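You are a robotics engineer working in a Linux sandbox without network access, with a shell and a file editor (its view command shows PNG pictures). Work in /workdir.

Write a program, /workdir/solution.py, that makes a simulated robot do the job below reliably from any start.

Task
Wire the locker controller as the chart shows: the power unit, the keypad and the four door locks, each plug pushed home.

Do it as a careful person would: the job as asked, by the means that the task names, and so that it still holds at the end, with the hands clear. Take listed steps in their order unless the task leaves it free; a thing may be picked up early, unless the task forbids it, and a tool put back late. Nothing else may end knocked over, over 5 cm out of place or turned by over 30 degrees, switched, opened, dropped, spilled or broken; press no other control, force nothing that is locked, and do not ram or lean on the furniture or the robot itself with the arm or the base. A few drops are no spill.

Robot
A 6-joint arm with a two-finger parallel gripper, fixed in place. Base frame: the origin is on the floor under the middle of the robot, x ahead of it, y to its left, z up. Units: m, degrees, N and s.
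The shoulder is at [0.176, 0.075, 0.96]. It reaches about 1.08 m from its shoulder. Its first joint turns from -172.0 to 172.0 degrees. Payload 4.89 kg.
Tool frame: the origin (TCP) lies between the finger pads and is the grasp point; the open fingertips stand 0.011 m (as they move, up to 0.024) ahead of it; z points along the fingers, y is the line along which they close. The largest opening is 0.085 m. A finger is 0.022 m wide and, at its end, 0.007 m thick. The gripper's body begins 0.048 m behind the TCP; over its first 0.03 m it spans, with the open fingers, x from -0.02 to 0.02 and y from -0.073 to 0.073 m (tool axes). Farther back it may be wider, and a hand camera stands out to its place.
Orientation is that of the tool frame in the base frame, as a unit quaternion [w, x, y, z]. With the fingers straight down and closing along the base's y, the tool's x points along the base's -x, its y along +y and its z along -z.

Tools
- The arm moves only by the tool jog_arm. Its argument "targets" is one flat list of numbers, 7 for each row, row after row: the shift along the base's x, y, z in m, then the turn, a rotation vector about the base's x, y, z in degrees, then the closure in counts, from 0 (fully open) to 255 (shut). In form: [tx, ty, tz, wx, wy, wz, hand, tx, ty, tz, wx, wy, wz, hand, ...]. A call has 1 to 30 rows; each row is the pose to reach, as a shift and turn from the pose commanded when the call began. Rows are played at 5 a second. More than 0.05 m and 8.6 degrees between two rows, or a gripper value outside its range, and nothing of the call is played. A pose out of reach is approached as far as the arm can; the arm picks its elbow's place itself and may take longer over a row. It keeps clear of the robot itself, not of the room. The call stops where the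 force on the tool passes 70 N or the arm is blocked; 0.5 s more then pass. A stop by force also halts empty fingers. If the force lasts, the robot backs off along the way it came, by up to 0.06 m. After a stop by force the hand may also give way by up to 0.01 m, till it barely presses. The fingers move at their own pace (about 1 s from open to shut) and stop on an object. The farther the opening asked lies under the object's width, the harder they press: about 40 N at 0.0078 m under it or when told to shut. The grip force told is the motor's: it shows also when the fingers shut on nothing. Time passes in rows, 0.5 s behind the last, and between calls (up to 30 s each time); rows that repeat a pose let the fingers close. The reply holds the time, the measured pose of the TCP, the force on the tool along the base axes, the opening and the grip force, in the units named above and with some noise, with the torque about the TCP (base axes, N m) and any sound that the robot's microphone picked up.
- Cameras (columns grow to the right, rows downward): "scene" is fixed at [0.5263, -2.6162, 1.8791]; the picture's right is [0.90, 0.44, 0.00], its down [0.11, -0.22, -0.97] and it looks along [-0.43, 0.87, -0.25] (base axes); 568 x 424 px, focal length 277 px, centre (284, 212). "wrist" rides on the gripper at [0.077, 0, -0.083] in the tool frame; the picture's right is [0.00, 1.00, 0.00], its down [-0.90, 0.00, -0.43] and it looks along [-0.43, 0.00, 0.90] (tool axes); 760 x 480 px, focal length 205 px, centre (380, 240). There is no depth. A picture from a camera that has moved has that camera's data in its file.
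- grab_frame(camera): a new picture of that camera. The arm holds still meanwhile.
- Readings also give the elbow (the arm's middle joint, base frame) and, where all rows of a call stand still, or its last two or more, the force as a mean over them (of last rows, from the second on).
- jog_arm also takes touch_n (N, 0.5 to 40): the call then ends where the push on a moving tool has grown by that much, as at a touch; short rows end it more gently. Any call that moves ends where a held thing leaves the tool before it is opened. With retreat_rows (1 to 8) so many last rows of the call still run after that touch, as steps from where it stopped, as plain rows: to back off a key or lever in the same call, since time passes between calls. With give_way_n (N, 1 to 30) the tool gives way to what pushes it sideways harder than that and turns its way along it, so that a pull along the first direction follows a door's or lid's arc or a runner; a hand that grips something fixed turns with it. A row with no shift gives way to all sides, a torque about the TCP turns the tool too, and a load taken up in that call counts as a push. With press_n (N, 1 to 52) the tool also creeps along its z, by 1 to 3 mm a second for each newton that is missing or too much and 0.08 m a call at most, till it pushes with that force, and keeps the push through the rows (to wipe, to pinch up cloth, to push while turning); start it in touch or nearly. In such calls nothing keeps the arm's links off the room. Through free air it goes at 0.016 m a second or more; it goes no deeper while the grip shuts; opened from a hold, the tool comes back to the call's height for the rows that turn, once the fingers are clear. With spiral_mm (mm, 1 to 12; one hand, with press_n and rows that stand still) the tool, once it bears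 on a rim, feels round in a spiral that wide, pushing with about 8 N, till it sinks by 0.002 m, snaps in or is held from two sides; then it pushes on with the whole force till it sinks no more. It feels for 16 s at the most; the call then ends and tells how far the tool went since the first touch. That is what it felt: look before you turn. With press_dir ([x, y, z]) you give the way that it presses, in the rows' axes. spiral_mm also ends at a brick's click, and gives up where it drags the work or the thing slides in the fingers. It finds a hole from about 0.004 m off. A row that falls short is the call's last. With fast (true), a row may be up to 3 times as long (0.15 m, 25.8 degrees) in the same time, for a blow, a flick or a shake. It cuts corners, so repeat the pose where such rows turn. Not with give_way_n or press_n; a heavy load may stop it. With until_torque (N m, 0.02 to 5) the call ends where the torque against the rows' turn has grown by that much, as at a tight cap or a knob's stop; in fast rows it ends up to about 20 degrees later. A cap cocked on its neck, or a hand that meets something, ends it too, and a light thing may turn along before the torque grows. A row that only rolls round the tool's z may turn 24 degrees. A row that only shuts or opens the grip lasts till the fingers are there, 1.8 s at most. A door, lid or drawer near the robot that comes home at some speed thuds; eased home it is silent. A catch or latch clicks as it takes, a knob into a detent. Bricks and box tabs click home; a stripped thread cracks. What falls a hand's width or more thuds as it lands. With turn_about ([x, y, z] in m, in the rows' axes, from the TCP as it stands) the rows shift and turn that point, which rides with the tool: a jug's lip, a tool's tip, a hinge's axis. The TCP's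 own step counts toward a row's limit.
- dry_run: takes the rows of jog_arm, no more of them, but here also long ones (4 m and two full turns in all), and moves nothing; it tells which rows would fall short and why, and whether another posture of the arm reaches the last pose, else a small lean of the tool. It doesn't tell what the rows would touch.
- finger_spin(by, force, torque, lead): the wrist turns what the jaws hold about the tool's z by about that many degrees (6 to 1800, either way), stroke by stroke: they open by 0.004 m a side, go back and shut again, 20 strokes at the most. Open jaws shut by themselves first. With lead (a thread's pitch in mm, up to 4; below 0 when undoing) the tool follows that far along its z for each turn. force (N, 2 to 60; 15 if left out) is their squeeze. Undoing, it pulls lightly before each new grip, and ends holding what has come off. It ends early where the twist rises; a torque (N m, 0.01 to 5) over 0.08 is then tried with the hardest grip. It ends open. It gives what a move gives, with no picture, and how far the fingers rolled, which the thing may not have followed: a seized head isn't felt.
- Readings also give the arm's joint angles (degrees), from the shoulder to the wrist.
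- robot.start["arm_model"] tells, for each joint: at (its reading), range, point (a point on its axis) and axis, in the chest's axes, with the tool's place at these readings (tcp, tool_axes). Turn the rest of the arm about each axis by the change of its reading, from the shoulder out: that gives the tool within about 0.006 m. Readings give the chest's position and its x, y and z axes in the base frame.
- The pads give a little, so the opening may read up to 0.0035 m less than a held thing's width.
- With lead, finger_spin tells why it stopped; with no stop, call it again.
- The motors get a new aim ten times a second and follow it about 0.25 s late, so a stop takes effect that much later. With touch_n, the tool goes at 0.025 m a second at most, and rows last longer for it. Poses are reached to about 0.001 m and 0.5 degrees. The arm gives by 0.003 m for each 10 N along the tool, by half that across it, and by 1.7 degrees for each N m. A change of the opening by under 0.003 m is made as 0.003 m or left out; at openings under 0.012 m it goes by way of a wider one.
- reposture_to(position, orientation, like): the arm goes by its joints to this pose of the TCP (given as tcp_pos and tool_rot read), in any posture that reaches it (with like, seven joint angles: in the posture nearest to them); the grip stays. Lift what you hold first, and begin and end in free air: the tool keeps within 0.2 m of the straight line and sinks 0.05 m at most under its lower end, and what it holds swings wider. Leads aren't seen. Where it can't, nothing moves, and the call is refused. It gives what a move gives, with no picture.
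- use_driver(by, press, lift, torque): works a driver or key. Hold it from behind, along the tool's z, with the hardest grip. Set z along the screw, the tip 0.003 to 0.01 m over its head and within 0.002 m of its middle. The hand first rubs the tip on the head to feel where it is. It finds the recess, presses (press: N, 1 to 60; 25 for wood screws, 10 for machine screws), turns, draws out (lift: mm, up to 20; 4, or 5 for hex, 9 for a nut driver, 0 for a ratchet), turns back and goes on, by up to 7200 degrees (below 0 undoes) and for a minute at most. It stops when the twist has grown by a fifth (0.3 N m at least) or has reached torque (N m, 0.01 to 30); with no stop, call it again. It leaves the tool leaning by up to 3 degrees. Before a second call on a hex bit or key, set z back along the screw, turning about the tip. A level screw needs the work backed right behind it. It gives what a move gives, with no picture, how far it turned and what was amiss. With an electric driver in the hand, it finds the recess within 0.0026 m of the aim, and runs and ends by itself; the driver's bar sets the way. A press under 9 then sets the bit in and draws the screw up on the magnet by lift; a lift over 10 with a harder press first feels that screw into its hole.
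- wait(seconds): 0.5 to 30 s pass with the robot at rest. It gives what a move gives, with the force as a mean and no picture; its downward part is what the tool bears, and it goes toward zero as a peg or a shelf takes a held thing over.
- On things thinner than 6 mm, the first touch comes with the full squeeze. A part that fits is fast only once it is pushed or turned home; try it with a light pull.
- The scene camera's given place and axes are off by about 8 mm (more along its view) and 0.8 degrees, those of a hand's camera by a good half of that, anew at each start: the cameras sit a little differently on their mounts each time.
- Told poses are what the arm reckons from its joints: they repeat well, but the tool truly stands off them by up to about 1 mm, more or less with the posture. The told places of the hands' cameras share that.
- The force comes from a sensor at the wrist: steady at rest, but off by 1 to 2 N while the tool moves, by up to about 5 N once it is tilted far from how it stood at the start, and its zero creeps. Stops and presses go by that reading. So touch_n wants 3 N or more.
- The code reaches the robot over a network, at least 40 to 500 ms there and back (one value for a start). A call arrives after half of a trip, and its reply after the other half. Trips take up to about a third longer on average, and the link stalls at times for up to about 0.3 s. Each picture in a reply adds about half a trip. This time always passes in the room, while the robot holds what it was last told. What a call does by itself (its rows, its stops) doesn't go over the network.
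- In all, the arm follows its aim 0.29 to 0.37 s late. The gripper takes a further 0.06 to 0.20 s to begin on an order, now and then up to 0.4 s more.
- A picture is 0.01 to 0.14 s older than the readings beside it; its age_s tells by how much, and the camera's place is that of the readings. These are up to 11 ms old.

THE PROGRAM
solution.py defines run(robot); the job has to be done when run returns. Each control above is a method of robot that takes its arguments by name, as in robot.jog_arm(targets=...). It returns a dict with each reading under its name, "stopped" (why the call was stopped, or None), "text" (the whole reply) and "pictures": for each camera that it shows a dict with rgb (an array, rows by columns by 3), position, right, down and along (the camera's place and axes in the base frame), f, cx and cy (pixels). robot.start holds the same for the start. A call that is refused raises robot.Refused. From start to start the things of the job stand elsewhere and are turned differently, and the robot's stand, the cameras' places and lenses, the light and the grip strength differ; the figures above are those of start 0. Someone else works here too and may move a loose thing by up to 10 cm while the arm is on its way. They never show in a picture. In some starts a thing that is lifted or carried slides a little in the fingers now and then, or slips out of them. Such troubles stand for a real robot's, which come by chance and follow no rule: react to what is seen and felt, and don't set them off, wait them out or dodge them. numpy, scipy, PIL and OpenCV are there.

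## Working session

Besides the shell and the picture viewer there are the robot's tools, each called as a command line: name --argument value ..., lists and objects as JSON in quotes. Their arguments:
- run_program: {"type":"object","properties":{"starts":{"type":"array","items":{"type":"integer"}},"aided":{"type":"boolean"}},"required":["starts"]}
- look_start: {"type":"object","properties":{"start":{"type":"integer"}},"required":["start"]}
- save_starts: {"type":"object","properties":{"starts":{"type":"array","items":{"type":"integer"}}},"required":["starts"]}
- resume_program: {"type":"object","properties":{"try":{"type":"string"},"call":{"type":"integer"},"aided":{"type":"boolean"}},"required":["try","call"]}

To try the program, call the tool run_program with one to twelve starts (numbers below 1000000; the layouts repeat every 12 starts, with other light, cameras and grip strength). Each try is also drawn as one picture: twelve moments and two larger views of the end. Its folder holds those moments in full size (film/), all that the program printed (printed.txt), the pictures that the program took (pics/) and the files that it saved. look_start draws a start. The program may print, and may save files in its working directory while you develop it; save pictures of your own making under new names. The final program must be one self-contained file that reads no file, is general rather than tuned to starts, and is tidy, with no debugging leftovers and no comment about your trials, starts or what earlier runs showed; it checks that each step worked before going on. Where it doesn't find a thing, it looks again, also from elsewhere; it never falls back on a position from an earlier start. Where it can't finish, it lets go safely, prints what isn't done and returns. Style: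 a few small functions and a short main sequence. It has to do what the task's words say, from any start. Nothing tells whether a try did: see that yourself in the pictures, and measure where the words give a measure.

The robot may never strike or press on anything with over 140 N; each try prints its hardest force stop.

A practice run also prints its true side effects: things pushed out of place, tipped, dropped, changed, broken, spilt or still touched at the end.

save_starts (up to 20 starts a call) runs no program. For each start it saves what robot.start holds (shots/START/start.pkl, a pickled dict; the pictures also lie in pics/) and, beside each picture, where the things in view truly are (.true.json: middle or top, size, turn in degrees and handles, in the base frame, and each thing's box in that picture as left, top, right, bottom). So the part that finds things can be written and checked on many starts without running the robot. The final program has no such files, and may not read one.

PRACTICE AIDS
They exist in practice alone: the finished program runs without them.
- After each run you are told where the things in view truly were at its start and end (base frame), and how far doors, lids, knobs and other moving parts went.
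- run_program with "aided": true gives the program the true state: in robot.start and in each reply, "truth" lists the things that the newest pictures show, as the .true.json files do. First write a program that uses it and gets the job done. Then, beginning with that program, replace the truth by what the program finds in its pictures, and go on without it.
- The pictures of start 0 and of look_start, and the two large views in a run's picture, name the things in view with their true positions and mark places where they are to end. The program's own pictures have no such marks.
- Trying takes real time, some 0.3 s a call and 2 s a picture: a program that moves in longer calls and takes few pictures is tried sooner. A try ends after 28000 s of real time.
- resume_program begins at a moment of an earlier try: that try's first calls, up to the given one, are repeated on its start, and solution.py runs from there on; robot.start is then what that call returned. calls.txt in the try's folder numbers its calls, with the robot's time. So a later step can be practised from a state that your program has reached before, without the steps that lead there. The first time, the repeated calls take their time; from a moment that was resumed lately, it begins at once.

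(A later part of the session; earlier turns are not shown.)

View /workdir/pics/m.png

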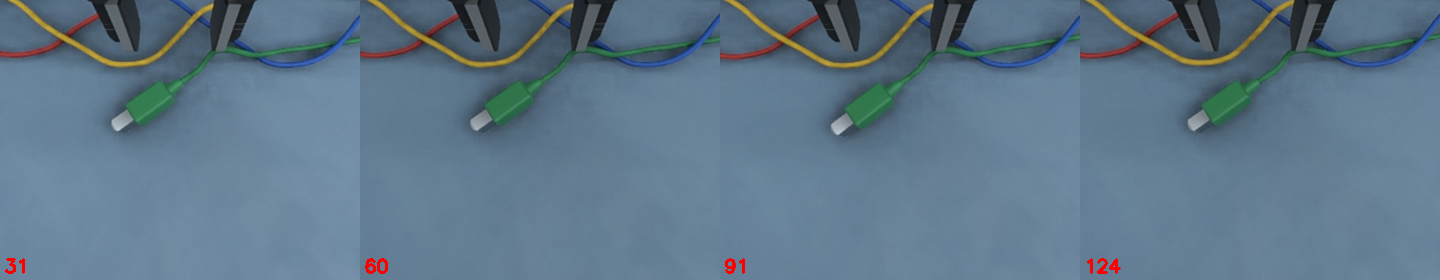

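```bash
cd /workdir && ls && cat build.py && wc -l part1.py part2.py part3.py && cat part3.py
```

```text
ba.py
base0.py
build.py
cal.pkl
charts.pkl
chk.py
ctx.py
debug.py
dev.py
ds.py
ev.pkl
ev.py
evp.py
fr.py
kin.py
lg.py
mkctx.py
mont.py
mshots.py
o1.txt
o2.txt
oshots.py
part1.py
part1_v5.py
part2.py
part2_old.py
part2_v11.py
part2_v2.py
part2_v3.py
part2_v4.py
part2_v9.py
part3.py
part3_v1.py
part3_v10.py
part3_v11.py
part3_v3.py
part3_v4.py
part3_v5.py
part3_v6.py
part3_v7.py
part3_v8.py
part3_v9.py
pics
rec.py
runs
seq.py
shots
so.py
solution.py
solution_023.py
solution_036.py
solution_056.py
start0
t1.py
t10.py
t11.py
t12.py
t13.py
t14.py
t15.py
t16.py
t17.py
t18.py
t19.py
t2.py
t20.py
t21.py
t22.py
t23.py
t24.py
t25.py
t26.py
t27.py
t3.py
t4.py
t5.py
t6.py
t7.py
t8.py
t9.py
tiles.py
verify.py
verify2.py
verify3.py
verify4.py
wshots.py
x1.py
x10.py
x11.py
x12.py
x13.py
x14.py
x15.py
x16.py
x17.py
x18.py
x19.py
x2.py
x20.py
x21.py
x22.py
x3.py
x4.py
x5.py
x6.py
x7.py
x8.py
x9.py
zshots.py
import sys,re
s=''.join(open(f'/workdir/part{k}.py').read() for k in (1,2,3))
if 'final' in sys.argv:
    s=''.join(l for l in s.splitlines(True) if not l.rstrip().endswith('# DEV'))
    s=s.replace('\n\n\n    def ','\n\n    def ').rstrip()+'\n'
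else:
    s+=open('/workdir/debug.py').read()
    for a in sys.argv[1:]: s+='\n'+open(a).read()
open('/workdir/solution.py','w').write(s); compile(s,'s','exec'); print(len(s.splitlines()),'lines')
  231 part1.py
  222 part2.py
  581 part3.py
 1034 total


# ---------------------------------------------------------------- arm

SHUT, NARROW, AJAR, OPEN = 255, 216, 182, 130
FULL_STRETCH = 0.814
WRIST_RANGE = 170
CARRY_HEIGHT = 0.06
MOST_FAILURES = 40


class Arm:
    """The robot, moved and read in the bench frame."""

    def __init__(self, robot):
        self.robot, self.reading = robot, robot.start
        self.bench, self.mount, self.closure = np.eye(4), np.zeros(6), SHUT
        self.sounds = ""

    def tool(self):
        matrix = pose(self.reading["tcp_pos"])
        matrix[:3, :3] = Rotation.from_quat(np.roll(self.reading["tool_rot"], -1)).as_matrix()
        return inv(self.bench) @ matrix

    def force(self):  # DEV
        return np.array(self.reading["contact_force"]) @ self.bench[:3, :3]  # DEV

    def holds(self):
        return self.closure == SHUT and self.reading["opening"] > 0.013

    def look(self):
        picture = self.robot.grab_frame(camera="wrist")["pictures"]["wrist"]
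        return tinted(view_of(picture).moved(inv(self.bench), twist(self.mount)))

    def posture(self, tool):
        """At this tool pose: the span from shoulder to wrist (m) and the last joint's angle."""
        tool = self.bench @ tool
        wrist = tool[:3, 3] - 0.2421 * tool[:3, 2] - (0.06, 0, 0.96)
        turn = np.arctan2(wrist[1], wrist[0]) - np.arcsin(0.134 / max(norm(wrist[:2]), 0.134))
        side = np.array([-np.sin(turn), np.cos(turn), 0])
        link = np.cross(tool[:3, 2], side)
        link /= norm(link)
        return norm(wrist - 0.134 * side - 0.1 * link), heading((tool[:3, 1] @ side, tool[:3, 1] @ link))

    def in_reach(self, tool):
        """The pose, drawn toward the robot and turned off the wrist's stop as far as needed."""
        inward = (inv(self.bench)[:3, 3] - tool[:3, 3]) * (1, 1, 0)
        while self.posture(tool)[0] > FULL_STRETCH:
            tool = pose(0.0005 * inward / norm(inward)) @ tool
        angle = self.posture(tool)[1]
        return turned(tool, tool[:3, 3], angle - np.clip(angle, -WRIST_RANGE, WRIST_RANGE))

    def play(self, poses, **options):
        """Runs through tool poses in one call. True if nothing stopped it."""
        start = self.bench @ self.tool()
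        rows = []
        for goal in self.bench @ np.array(poses):
            turn = Rotation.from_matrix(goal[:3, :3] @ start[:3, :3].T).as_rotvec(degrees=True)
            rows += [*(goal[:3, 3] - start[:3, 3]), *turn, self.closure]
        self.reading = self.robot.jog_arm(targets=[float(value) for value in rows], **options)
        self.sounds += self.reading["text"].partition("heard:")[2].partition("\n")[0]
        if self.reading["stopped"] and not (options.get("touch_n", 0) > 20 and "as much as was asked" in self.reading["stopped"]): log("   stopped:", self.reading["stopped"][:100], self.force().round(1), options, "call", self.robot.n)  # DEV
        return not self.reading["stopped"]

    def path(self, goal, step):
        """Poses on the straight way to goal, turning the way that the wrist allows."""
        start, goal = self.tool(), self.in_reach(goal)
        first, last = (Rotation.from_matrix((end @ hand((0, 0, 0)))[:3, :3]).as_euler("ZYX", degrees=True)
                       for end in (start, goal))
        turn = last - first
        turn[0] += 360 * round((self.posture(start)[1] - self.posture(goal)[1] - turn[0]) / 360)
        shift = goal[:3, 3] - start[:3, 3]
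        count = int(max(norm(shift) / step, abs(turn).sum() / 8)) + 1
        return [self.in_reach(pose(start[:3, 3] + part * shift, *(first + part * turn)) @ hand((0, 0, 0)))
                for part in np.arange(1, count + 1) / count]

    def move(self, goal, step=0.04, **options):
        """Goes to a pose, in several calls if it is far. True if nothing stopped it."""
        for _ in range(6):
            path = self.path(goal, step)
            if not self.play(path[:18] + path[:18][-1:] * 2, **options):
                return False
            if len(path) <= 18:
                return True
        return False

    def settle(self, goal, **options):
        """Moves, then takes out what is left of the error."""
        for _ in range(3):
            if not self.move(goal, **options):
                return False
            if norm(self.tool()[:3, 3] - goal[:3, 3]) < 0.0005:
                break
        return True

    def shift(self, vector, **options):
        return self.move(pose(vector) @ self.tool(), **options)

    def grip(self, closure):
        """Sets the fingers and returns their opening."""
        self.closure = closure
        self.play([self.tool()] * 4)
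        return self.reading["opening"]


def vantage(target, yaw, lean, away):
    """The hand pose that shows target this far away from the camera, clear of the fingers."""
    return hand(target, yaw, lean) @ pose((0.3 * away - 0.076, 0, 0.083 - 0.954 * away))


# ---------------------------------------------------------------- looking round

class Stuck(Exception):
    """The job can't go on."""


def find_bench(arm):
    for bearing, height in ((0, 1.15), (45, 1.15), (10, 1.05), (-45, 1.15), (-25, 1.05), (30, 1.05)):
        arm.move(pose(yaw=bearing) @ hand((0.55, 0, height), 0, 20))
        bench = find_controller(arm.look())
        if bench is not None:
            arm.move(bench @ hand((-0.05, 0, 0.26), 0, 20))
            bench = find_controller(arm.look())
        if bench is not None:
            return bench
    raise Stuck("the controller was not found")


def measure_sockets(arm):
    """Sets the bench frame and the camera's mount, and returns each socket's place."""
    sockets = np.array([(0, y, SOCKET_HEIGHT) for y, _ in SOCKETS.values()])
    views = []
    arm.move(hand((-0.05, 0, 0.2), 0, 20))
    for away in (0.17, 0.15, 0.19):
        for y, yaw, lean in ((0, 0, 20), (0.04, -40, 35), (0, 0, 52), (-0.04, 40, 35), (0.2, 35, 35), (0.35, 35, 40),
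                             (0.33, -15, 35), (0.2, -20, 40), (-0.2, 15, 40), (-0.2, -35, 35), (-0.32, -15, 45),
                             (-0.38, -45, 45)):
            arm.move(vantage((0, y, SOCKET_HEIGHT), yaw, lean, away))
            views.append(arm.look().moved(after=inv(twist(arm.mount))))
        for reach in (0.015, 0.008, 0.003):
            sockets, arm.mount, support = adjust(views, sockets, arm.mount, reach)
        log("support", support, "mount", (arm.mount * 1000).round(1))  # DEV
        if support.min() >= 2:
            frame = row_frame(sockets)
            arm.bench = arm.bench @ frame
            log("sockets", (apply(inv(frame), sockets) * 1000).round(1).tolist(), "bench", arm.bench[:3, 3].round(4), heading(arm.bench[:, 0]))  # DEV
            return {name: np.array([0, y, SOCKET_HEIGHT]) for name, y in zip(SOCKETS, apply(inv(frame), sockets)[:, 1])}
    raise Stuck("not all sockets were found")


def study_chart(arm):
    """The controller socket of each lock. Two readings have to agree."""
    readings = []
    for position in ((0.1, -0.1, 0.28), (0.1, -0.06, 0.26), (0.06, -0.12, 0.27), (0.04, 0, 0.3), (0.08, -0.18, 0.3)):
        arm.move(hand(position, 0, 55))
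        letters = read_chart(arm.look())
        log("chart", letters)  # DEV
        if letters and letters in readings:
            return {f"lock {number}": letter for number, letter in enumerate(letters, 1)}
        readings.append(letters)
    raise Stuck("the chart could not be read")


def distance(plug, other):
    return norm(plug.pose[:3, 3] - other.pose[:3, 3])


def distinct(plugs):
    """The plugs, best first, each only once."""
    kept = []
    for plug in sorted(plugs, key=lambda plug: -plug.score):
        if all(plug.colour != other.colour or distance(plug, other) > 0.022 for other in kept):
            kept.append(plug)
    return kept


def scan(arm, wanted):
    """The loose plugs of each colour, from left to right. wanted tells how many there should be."""
    plugs, wide = [], (0.5, 0.16, -0.16, -0.5)
    for x, stations in ((-0.16, (0.32, 0, -0.32)), (-0.24, wide), (-0.08, wide)):
        missing = [colour for colour in wanted if sum(plug.colour == colour for plug in plugs) < wanted[colour]]
        for y in stations[::1 if arm.tool()[1, 3] > 0 else -1] if missing else ():
            arm.move(vantage((x + 0.09, y, 0), 0, 0, 0.32))
            view = arm.look()
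            for colour in missing:
                plugs = distinct(plugs + find_plugs(view, colour, (x, y), 0.24))
    best = {colour: [plug for plug in plugs if plug.colour == colour][:count] for colour, count in wanted.items()}
    return {colour: sorted(found, key=lambda plug: -plug.pose[1, 3]) for colour, found in best.items()}


def gap_at(arm, colour, socket):
    """The gap between a socket's face and the plug in it, or None if it is empty."""
    arm.move(vantage(seat(socket)[:3, 3], 0, 0, 0.17))
    view = arm.look()
    plug = max((fit_plug([view], colour, seat(socket, gap), (0.004, 0.002, 0, 0, 0, 0.05), (1.6, 0.8), pin=False)
                for gap in (0, 0.005, 0.01)), key=lambda plug: plug.score)
    log("  seated?", show_rel(inv(seat(socket)) @ plug.pose), round(plug.score, 2), round(on_top(view, plug.pose, view.shares[colour]), 2), "truth", true_rel(arm, Plug(colour, seat(socket), 1)))  # DEV
    there = plug.score > 0.25 and on_top(view, plug.pose, view.shares[colour]) > 0.5
    return -plug.pose[0, 3] - BODY[0] / 2 if there else None


# ---------------------------------------------------------------- handling

def hand_outline():
    """Points on the outside of the hand and its camera in the tool frame, with the fingers ajar."""
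    profile = np.array([(0.011, 0.012, 0.0235), (0.011, 0.0195, 0.0235), (0.011, 0.02, -0.012),
                        (0.0135, 0.045, -0.025), (0.0135, 0.067, -0.07)])
    edge = np.vstack([np.linspace(start, end, 7) for start, end in zip(profile, profile[1:])])
    camera = box((0.036, 0.05, 0.036), (0.08, 0, -0.088))
    return np.vstack([edge * (x, y, 1) for x in (-1, 0, 1) for y in (-1, 1)] + [camera])


HAND_OUTLINE = hand_outline()


def clearance(tool, taken):
    """How far the hand stays from the bench, the devices and the plugs in the taken sockets."""
    x, y, z = apply(tool, HAND_OUTLINE).T
    plugs = [np.max([TAIL - BODY[0] / 2 - x, abs(y - socket[1]) - 0.008, z - 0.04], axis=0) for socket in taken]
    return np.min([z + 0.0015, np.maximum(-x, z - DEVICE_HEIGHT), *plugs])


def hold(lean, roll=0.0):
    """The tool's pose in the frame of the plug that it holds. The fingertips pass over cords on the bench."""
    sine, cosine = np.sin(np.radians(lean)), np.cos(np.radians(lean))
    tips = 0.0045 + 0.0001 * abs(roll) - BODY[2] / 2
    return pose(roll=roll) @ hand((-0.002 - 0.0185 * sine, 0, tips + 0.0235 * cosine + 0.011 * sine), 0, lean)


def seat(socket, gap=0.0, slant=0.0):
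    """A plug's pose with this gap between its body and the socket's face, slanted about the socket's mouth."""
    return pose(socket, slant, 0, slant) @ pose((-BODY[0] / 2 - gap, 0, 0))


def slant_for(arm, socket, grasp):
    """The least slant, within the socket's play, at which the arm can push a plug home. None if there is none."""
    return next((slant for slant in (0, 1, -1, 2, -2, 3, -3, 4, -4)
                 if arm.posture(seat(socket, -0.012, slant) @ grasp)[0] < FULL_STRETCH - 0.003), None)


def plan_grasp(arm, plug, socket, taken):
    """The hand's lean and roll that best suit both taking the plug and pushing it home."""
    options = []
    for lean, roll in itertools.product((0, 5, 10, 16, 22, 28, 34, 40, 46), (0, 5, -5, 10, -10)):
        tool, stretch = plug.pose @ hold(lean, roll), arm.posture(seat(socket, -0.012) @ hold(lean))[0]
        trouble = max(0.003 - clearance(tool, taken), 0) + max(arm.posture(tool)[0] - 0.805, 0)
        strain = 20 if slant_for(arm, socket, hold(lean)) is None else 200 * max(stretch - 0.795, 0)
        options.append((1e4 * trouble + strain + 0.3 * abs(roll) + 0.02 * abs(lean - 10), lean, roll))
    log("  plan", np.round(min(options), 1))  # DEV
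    return min(options)[1:]


def way_round(arm, plug, socket, side, grasp):
    """The hand's half turn about its fingers, if only that lets the wrist swing the plug home without a loop.

    side is 1 if the socket lies to the left of the lead's other end, or else -1.
    """
    swing = heading((pose(yaw=-90 * side) @ plug.pose)[:, 0]) + 90 * side
    for turn in (pose(), pose(yaw=180)):
        first, last = (arm.posture(end @ grasp @ turn)[1] for end in (plug.pose, seat(socket)))
        if max(abs(first), abs(last)) < WRIST_RANGE and abs(last - first - swing) < 180:
            if turn[0, 0] < 0: log("  reversed", round(first), round(last))  # DEV
            return turn
    return pose()


def close_look(arm, plug, socket, taken):
    """The plug as it lies now, seen from the side and from above, and the picture from above. None if it is gone."""
    for _ in range(3):
        hover = pose((0, 0, 0.06)) @ plug.pose @ hold(*plan_grasp(arm, plug, socket, taken))
        across = plug.pose[:3, 1] * -np.sign(plug.pose[:3, 1] @ (plug.pose[:3, 3] - inv(arm.bench)[:3, 3]))
        views = []
        for offset in (0.07 * across + (0, 0, 0.025), (0, 0, 0)):
            arm.move(pose(offset) @ hover)
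            views.append(arm.look())
        seen = [find_plugs(view, plug.colour, plug.pose[:2, 3], 0.13) for view in views]
        log("  look", *[[show(p) for p in ps] for ps in seen])  # DEV
        if not any(seen):
            return None
        before, plug = plug, min(seen[1] or seen[0], key=lambda other: distance(other, plug))
        if distance(before, plug) < 0.02 and before.pose[:3, 0] @ plug.pose[:3, 0] > 0.8:
            if any(distance(other, plug) < 0.006 for other in seen[0]):
                plug = resting(fit_plug(views, plug.colour, plug.pose, (0.005, 0.005, 0.003, 0, 0.05, 0.1), (1.6, 0.8)))
            log("  both", show(plug), show_rel(pose((0, 0, -0.0075)) @ plug.pose), round(on_top(views[1], plug.pose, foreign(views[1], plug.colour)), 2), "truth", true_rel(arm, plug))  # DEV
            return plug, views[1]
    return None


def let_go(arm, closure=AJAR):
    arm.grip(closure)
    arm.move(pose((0, 0, max(0.1 - arm.tool()[2, 3], 0.03))) @ arm.tool(), step=0.02)


def take(arm, tool, closure=AJAR):
    """Comes down gently and shuts the fingers, unless one has landed on something. Returns the width held."""
    arm.closure, tool = closure, arm.in_reach(tool)
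    arm.move(pose((0, 0, 0.05)) @ tool)
    if arm.move(pose((0, 0, 0.002)) @ tool, step=0.004, touch_n=8):
        arm.settle(tool, touch_n=6)
    log("  take", show_rel(inv(tool) @ arm.tool()))  # DEV
    return arm.grip(SHUT) if arm.tool()[2, 3] - tool[2, 3] < 0.0012 else 0.0


def push(arm, grasp, socket, slant, force):
    """Pushes the held plug along its socket till the force has grown by this much. Returns the gap that is left."""
    ahead = seat(socket, 0, slant)[:3, 0]
    steps = np.arange(0.0015, max((seat(socket, -0.022) @ grasp - arm.tool())[0, 3], 0.002), 0.0015)[:30]
    arm.play([pose(step * ahead) @ arm.tool() for step in steps], touch_n=force)
    log("  push", show_rel(inv(seat(socket)) @ arm.tool() @ inv(grasp)), arm.force().round(1), arm.sounds * (force != 32), force)  # DEV
    return -(arm.tool() @ inv(grasp))[0, 3] - BODY[0] / 2


def push_in(arm, colour, grasp, socket, slant):
    """Pushes harder only once the pin has entered, and once more after the snap. Ends "home", "jammed" or "outside"."""
    arm.sounds = ""
    for force in (22, 40, 40):
        gap = push(arm, grasp, socket, slant, force)
        if "snap" in arm.sounds:
            push(arm, grasp, socket, slant, max(force, 32))
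            return "home"
        if gap > pin_of(colour)[0] - 0.002 or not arm.holds():
            return "outside"
    return "jammed"


def insert(arm, colour, grasp, socket):
    """Carries the held plug to its socket and pushes it home, trying round the mouth if it does not enter."""
    slant = slant_for(arm, socket, grasp)
    raised = pose((-0.01, 0, CARRY_HEIGHT - SOCKET_HEIGHT))
    if slant is None or not arm.move(raised @ seat(socket, 0.025, slant) @ grasp, touch_n=12):
        return False
    for y, z in ((0, 0), (0.0013, 0), (-0.0013, 0), (0, 0.002), (0, -0.002), (0.0026, 0), (-0.0026, 0), (0, -0.004)):
        aim = socket + (0, y, z + 0.0004)
        standoff = seat(aim, pin_of(colour)[0] + 0.009, slant) @ grasp
        if not (arm.holds() and arm.settle(standoff, touch_n=12)):
            break
        if y == z == 0: arm.look(); log("  standoff", slant, arm.reading["opening"], "truth", true_rel(arm, Plug(colour, arm.tool() @ inv(grasp), 1)), np.round(arm.posture(arm.tool()), 3))  # DEV
        outcome = push_in(arm, colour, grasp, aim, slant)
        if outcome == "home":
            return True
        arm.move(standoff, step=0.005)
        if outcome == "jammed":
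            break
    return False


def free_spot(view, plug):
    """A flat pose on the open bench near the plug, turned as the plug is."""
    wish = np.array([min(plug.pose[0, 3], -0.12), np.clip(plug.pose[1, 3], -0.33, 0.4), 0])
    points, room, _ = room_on_bench(view, plug.colour, wish)
    spot = points[np.argmax(np.minimum(room, 0.028) - 0.15 * norm(points - wish, axis=1))]
    return pose((*spot[:2], BODY[2] / 2), heading(plug.pose[:, 0]))


def put_down(arm, spot, grasp):
    """Lowers the held plug to a pose on the bench."""
    log("  put down at", show_rel(spot))  # DEV
    arm.move(pose((0, 0, 0.04)) @ spot @ grasp, touch_n=15)
    arm.move(spot @ grasp, step=0.004, touch_n=8)


def straighten(arm, anchor, side, grasp):
    """Gently draws the lead straight from the socket for its other end, so that it untwists when it is let go."""
    log("  straighten", arm.reading["opening"])  # DEV
    way = pose((-0.04, anchor[1], CARRY_HEIGHT), 110 * side)
    if arm.move(way @ pose((0.28, 0, 0)) @ grasp, touch_n=10):
        arm.move(way @ pose((0.42, 0, 0)) @ grasp, step=0.002, touch_n=3.5)


def roll_over(arm, start, side, grasp):
    """Lets a loose lead hang from its held plug and lays it down sideways, which turns it a quarter round."""
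    log("  roll over", side)  # DEV
    for along, height, yaw in ((-0.04, 0.37, 0), (0.21, 0.16, 0), (0.28, CARRY_HEIGHT, 25)):
        place = (-0.09, np.clip(start[1], -0.25, 0.25) + side * along, height)
        arm.move(pose(place, -side * yaw) @ grasp, touch_n=10)


def drag_out(arm, colour, place):
    """Pulls a plug that is hard to get at into the open, by a free stretch of its cord."""
    arm.move(vantage((np.clip(place[0], -0.14, -0.08), place[1], 0), 0, 0, 0.24))
    cord = free_cord(arm.look(), colour, place)
    log("  drag", colour, cord is not None and show_rel(cord), "call", arm.robot.n)  # DEV
    if cord is None:
        return
    away = (cord[:3, 3] - place) * (1, 1, 0)
    pull = 0.07 * away / norm(away) - (0.04, 0, 0)
    pull[0] = max(pull[0], -0.25 - cord[0, 3])
    tool = hand((*cord[:2, 3], 0.0252), heading(cord[:, 0]))
    if any(0.0005 < take(arm, tool, closure) < 0.007 for closure in (NARROW, AJAR)):
        log("  width", arm.reading["opening"], arm.force().round(1))  # DEV
        arm.shift((0, 0, 0.012), touch_n=10)
        arm.shift(pull, step=0.008, touch_n=10)
    let_go(arm)


def lift(arm, plug, taken):
    """Draws the held plug back from under any cord on its pin, then raises it."""
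    back = pose((0, 0, 0.004) - 0.018 * plug.pose[:3, 0] * (1, 1, 0)) @ arm.tool()
    if clearance(back, taken) > 0.003:
        arm.move(back, step=0.01, touch_n=10)
    return arm.shift((0, 0, CARRY_HEIGHT - plug.pose[2, 3]), touch_n=10) and arm.holds()


def pick_up(arm, plug, socket, side, taken, misses):
    """Lifts a plug and returns the grasp and a spot to put it back. Or else readies it for the next try."""
    arm.closure = AJAR
    arm.move(pose((0, 0, 0.12)) @ plug.pose @ hold(10))
    plug, view = close_look(arm, plug, socket, taken) or (plug, None)
    if view is None and misses % 3 != 2:
        return None
    lean, roll = plan_grasp(arm, plug, socket, taken)
    turn = way_round(arm, plug, socket, side, hold(lean))
    tool = plug.pose @ hold(lean, roll) @ turn
    blocked = clearance(tool, taken) < 0 or arm.posture(tool)[0] > FULL_STRETCH
    if blocked or misses % 3 == 2 or (misses % 3 == 0 and on_top(view, plug.pose, foreign(view, plug.colour)) > 0.1):
        drag_out(arm, plug.colour, plug.pose[:3, 3])
        return None
    width = take(arm, tool)
    log("  width", width, arm.force().round(1))  # DEV
    grasp = pose((0, 0, arm.tool()[2, 3] - tool[2, 3])) @ hold(lean) @ turn
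    gripped = 0.014 < width < 0.0185
    if gripped and lift(arm, plug, taken):
        log("  lifted", arm.reading["opening"])  # DEV
        if roll == 0 or pin_of(plug.colour) == PINS["round"]:
            return grasp, free_spot(view, plug)
        put_down(arm, free_spot(view, plug), grasp)  # A rolled hand holds a keyed pin askew.
    let_go(arm)
    if not gripped:
        drag_out(arm, plug.colour, plug.pose[:3, 3])
    return None


def stays_home(arm, colour, socket):
    """Whether a look shows the socket's plug home. One that stands out is first pushed again."""
    gap = gap_at(arm, colour, socket)
    if gap is not None and gap > 0.0008:
        grasp = hold(*plan_grasp(arm, Plug(colour, seat(socket, gap), 1), socket, []))
        if take(arm, seat(socket, gap) @ grasp) > 0.014:
            push(arm, grasp, socket, 0, 36)
        let_go(arm)
        gap = gap_at(arm, colour, socket)
    return gap is not None and gap < 0.003


# ---------------------------------------------------------------- the job

# By socket name: its place, its lead's colour, the socket at the lead's other end, and how the work on it stands.
Job = namedtuple("Job", "sockets leads partner seated failures misses")


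def share_out(chart, loose, sockets):
    """Each lead's two sockets. Locks get the coloured leads that lie nearest to them."""
    locks = list(chart.items())
    middles = [np.mean([plug.pose[1, 3] for plug in loose[colour]] or 0) for colour in COLOURED]
    distances = np.subtract.outer(middles, [np.mean([sockets[name][1] for name in pair]) for pair in locks])
    order = linear_sum_assignment(distances ** 2)[1]
    return {"black": ("power unit", "POWER"), "white": ("keypad", "KEYS"),
            **{colour: locks[k] for colour, k in zip(COLOURED, order)}}


def plan_job(arm, chart, sockets, seated):
    links = share_out(chart, scan(arm, dict.fromkeys(TINTS, 2)), sockets)
    leads = {name: colour for colour, names in links.items() for name in names}
    partner = {name: other for names in links.values() for name, other in (names, names[::-1])}
    return Job(sockets, leads, partner, seated, Counter(), Counter())


def plugs_for(arm, job):
    """Looks for the loose plugs and gives each its socket."""
    empty = [name for name in job.sockets if name not in job.seated]
    plugs = {}
    for colour, found in scan(arm, Counter(job.leads[name] for name in empty)).items():
        names = [name for name in empty if job.leads[name] == colour]
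        if len(found) == 1:
            names.sort(key=lambda name: abs(job.sockets[name][1] - found[0].pose[1, 3]))
        plugs.update(zip(names, found))
    return plugs


def best_first(job, plugs):
    """The socket to fill next, so that few plugs come to lie under cords and leads are finished in the task's order."""
    sockets, partner, failures = job.sockets, job.partner, job.failures

    def place(name, dragged):
        anchor = sockets[partner[name]][:2] - (0.08, 0)
        way = plugs[name].pose[:2, 3] - anchor
        return anchor + way * (min(0.3 / norm(way), 1) if dragged and partner[name] in plugs else 1)

    @functools.cache
    def harm(name, last, other, dragged):
        start, end = sockets[name][:2], sockets[partner[name]][:2]
        route = [start, start - (0.07, 0)]
        route += [(start + end) / 2 - (0.12, 0), end - (0.07, 0)] if last else [place(partner[name], True)]
        cord = np.vstack([np.linspace(a, b, 20) for a, b in zip(route, route[1:])])
        spot = place(other, dragged)
        risk = np.exp(-(norm(cord - spot, axis=1).min() / 0.035) ** 2) + 3 * np.exp(-(norm(start - spot) / 0.06) ** 2)
        rank = [{"black": 0, "white": 1}.get(plugs[which].colour, 2) for which in (name, other)]
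        return (risk * (other != partner[name]) + 2.5 * (last and rank[0] > rank[1])
                + 0.3 * (spot[0] - plugs[name].pose[0, 3]) + 6 * (failures[name] // 4 > failures[other] // 4))

    @functools.cache
    def plan(left):
        costs = {name: sum(harm(name, partner[name] not in left, other, partner[other] not in left)
                           for other in left - {name}) + plan(left - {name})[0] for name in left}
        return min(((cost, name) for name, cost in costs.items()), default=(0, None))

    return plan(frozenset(plugs))[1]


def deliver(arm, job, name, side, grasp, spot):
    """Plugs the held plug in, or else lays it down again so that it comes to lie flat."""
    socket, other = job.sockets[name], job.sockets[job.partner[name]]
    on_its_side = arm.reading["opening"] < (BODY[1] + BODY[2]) / 2
    home = insert(arm, job.leads[name], grasp, socket)
    if not home and arm.holds():
        arm.shift((0, 0, max(CARRY_HEIGHT - (arm.tool() @ inv(grasp))[2, 3], 0)), touch_n=15)
        if on_its_side and job.partner[name] not in job.seated:
            roll_over(arm, other, side, grasp)
        elif on_its_side or job.failures[name] % 2:
            straighten(arm, other, side, grasp)
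        else:
            put_down(arm, spot, grasp)
    let_go(arm, AJAR if home else OPEN)
    return home


def fill(arm, job, name, plug):
    """One go at a socket. True if its plug is then seen to be home."""
    colour, socket = job.leads[name], job.sockets[name]
    if plug is None:
        home = stays_home(arm, colour, socket)
        if not home:
            drag_out(arm, colour, socket)
        return home
    side = np.sign(socket[1] - job.sockets[job.partner[name]][1])
    held = pick_up(arm, plug, socket, side, [job.sockets[taken] for taken in job.seated], job.misses[name])
    job.misses[name] = 0 if held else job.misses[name] + 1
    return held is not None and deliver(arm, job, name, side, *held) and stays_home(arm, colour, socket)


def wire(arm, job):
    """Fills the sockets one by one, and looks at them all again at the end."""
    while len(job.seated) < len(job.sockets) and sum(job.failures.values()) < MOST_FAILURES:
        plugs = plugs_for(arm, job)
        name = best_first(job, plugs) or min(job.sockets.keys() - job.seated, key=lambda name: job.failures[name])
        log("#", name, name in plugs and show(plugs[name]), "call", arm.robot.n, "of", len(plugs))  # DEV
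        if fill(arm, job, name, plugs.get(name)):
            job.seated.add(name)
        else:
            job.failures[name] += 1
            log("  FAILED")  # DEV
        if len(job.seated) == len(job.sockets):
            lost = [name for name, socket in job.sockets.items() if not stays_home(arm, job.leads[name], socket)]
            if lost: log("  LOST", lost)  # DEV
            job.seated.difference_update(lost)
            job.failures.update(lost)


def withdraw(arm):
    """Sets down whatever is still held and takes the hand clear."""
    if arm.holds():
        arm.shift((0, 0, -CARRY_HEIGHT), step=0.004, touch_n=8)
    let_go(arm)


def run(robot):
    robot = Recorder(robot)  # DEV
    arm, seated = Arm(robot), set()
    try:
        arm.bench = find_bench(arm)
        chart = study_chart(arm)
        sockets = measure_sockets(arm)
        robot.note(bench=arm.bench, mount=arm.mount, sockets=sockets)  # DEV
        wire(arm, plan_job(arm, chart, sockets, seated))
    except (Stuck, robot.Refused) as trouble:
        print("Stopped:", trouble)
    finally:  # DEV
        robot.save()  # DEV
    withdraw(arm)
    missing = [name for name in SOCKETS if name not in seated]
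    print(f"Not done: no plug is home in {', '.join(missing)}." if missing else "All twelve plugs are home.")
```

```bash
cd /workdir && cat x16.py; cat lg.py; cat debug.py
```

```text
MOST_FAILURES = 2
import sys,re
def blocks(run):
    t=open(f'/workdir/runs/{run}/log.txt').read().replace('np.float64','').replace('stopped in row','row').replace('the force on the tool changed by as much as was asked; the commanded pose now lies ','touch ').replace(' p0.0 r0.0','')
    out=[]
    for b in re.split(r'\n(?=#)',t):
        L=[l for i,l in enumerate(b.split('\n')) if not l.startswith('  plan') or not any(x.startswith('  plan') for x in b.split('\n')[i+1:])]
        out.append('\n'.join(L))
    return out
if __name__=='__main__':
    mode=sys.argv[1]
    for run in sys.argv[2:]:
        print('==',run); B=blocks(run)[1:]
        for b in B:
            odd='FAILED' in b or b.count('  push')>2 or 'heard' in b or 'stopped' in b
            if mode=='a' or mode=='f' and odd: print(b if b is not B[-1] else b.split('  seated?')[0])
            elif mode=='s': print(b.split('\n')[0],'FAILED' if 'FAILED' in b else '')


import pickle
LOG = []
def log(*a):
    LOG.append(" ".join(map(str, a)))
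def show(p):
    return f"{p.colour}({p.pose[0,3]*1000:.0f},{p.pose[1,3]*1000:.0f},{heading(p.pose[:,0]):.0f}d s{p.score:.2f})"
def show_rel(m):
    e = Rotation.from_matrix(m[:3, :3]).as_euler("ZYX", degrees=True)
    return f"[{m[0,3]*1000:.1f} {m[1,3]*1000:.1f} {m[2,3]*1000:.1f} y{e[0]:.1f} p{e[1]:.1f} r{e[2]:.1f}]"
def odd_text(arm):
    skip = ("clock", "tcp_pos", "tool_rot", "contact_force", "mean force", "torque", "opening", "finger_force", "joint", "elbow", "chest")
    return " | ".join(l for l in arm.reading["text"].split("\n") if not l.startswith(skip))
def true_rel(arm, plug):
    T = [t for t in arm.robot.truth if t["name"] == plug.colour + " plug"]
    if not T: return "-"
    m = inv(arm.bench @ plug.pose)
    t = min(T, key=lambda t: norm(apply(m, t["centre"])))
    e = apply(m, t["centre"]) * 1000 - ({"black": -1, "white": -1.5}.get(plug.colour, 0.5) + 1, 0, 0)
    return f"[{e[0]:.1f} {e[1]:.1f} {e[2]:.1f} y{(t['yaw'] + 90 - heading((arm.bench @ plug.pose)[:, 0]) + 180) % 360 - 180:.0f} t{t.get('tilt', 0)}]"
class Recorder:
    def __init__(s, robot):
        s.r, s.start, s.Refused, s.truth, s.shots, s.last, s.info, s.n = robot, robot.start, robot.Refused, [], [], robot.start, {}, 0
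    def jog_arm(s, **k):
        s.n += 1; s.last = s.r.jog_arm(**k)
        if "heard" in s.last["text"] and "heard: snap\n" not in s.last["text"] + "\n": log("   heard", s.last["text"].partition("heard:")[2][:60].split("\n")[0], "call", s.n)
        return s.last
    def wait(s, **k):
        s.n += 1; s.last = s.r.wait(**k); return s.last
    def grab_frame(s, **k):
        s.n += 1; r = s.r.grab_frame(**k); s.truth = r.get("truth", [])
        import sys
        pic = dict(r["pictures"]["wrist"]); pic["rgb"] = cv2.imencode(".png", pic["rgb"])[1]
        s.shots.append(dict(call=s.n, where=sys._getframe(2).f_code.co_name, line=len(LOG), pic=pic, truth=s.truth,
                            reading={k: v for k, v in s.last.items() if k not in ("pictures", "truth", "arm_model")}))
        return r
    def note(s, **k): s.info.update(k)
    def save(s): open("log.txt", "w").write("\n".join(LOG) + "\n"); print("failures", sum("FAILED" in l for l in LOG)); pickle.dump(dict(s.info, shots=s.shots, log=LOG), open("rec.pkl", "wb"))
```

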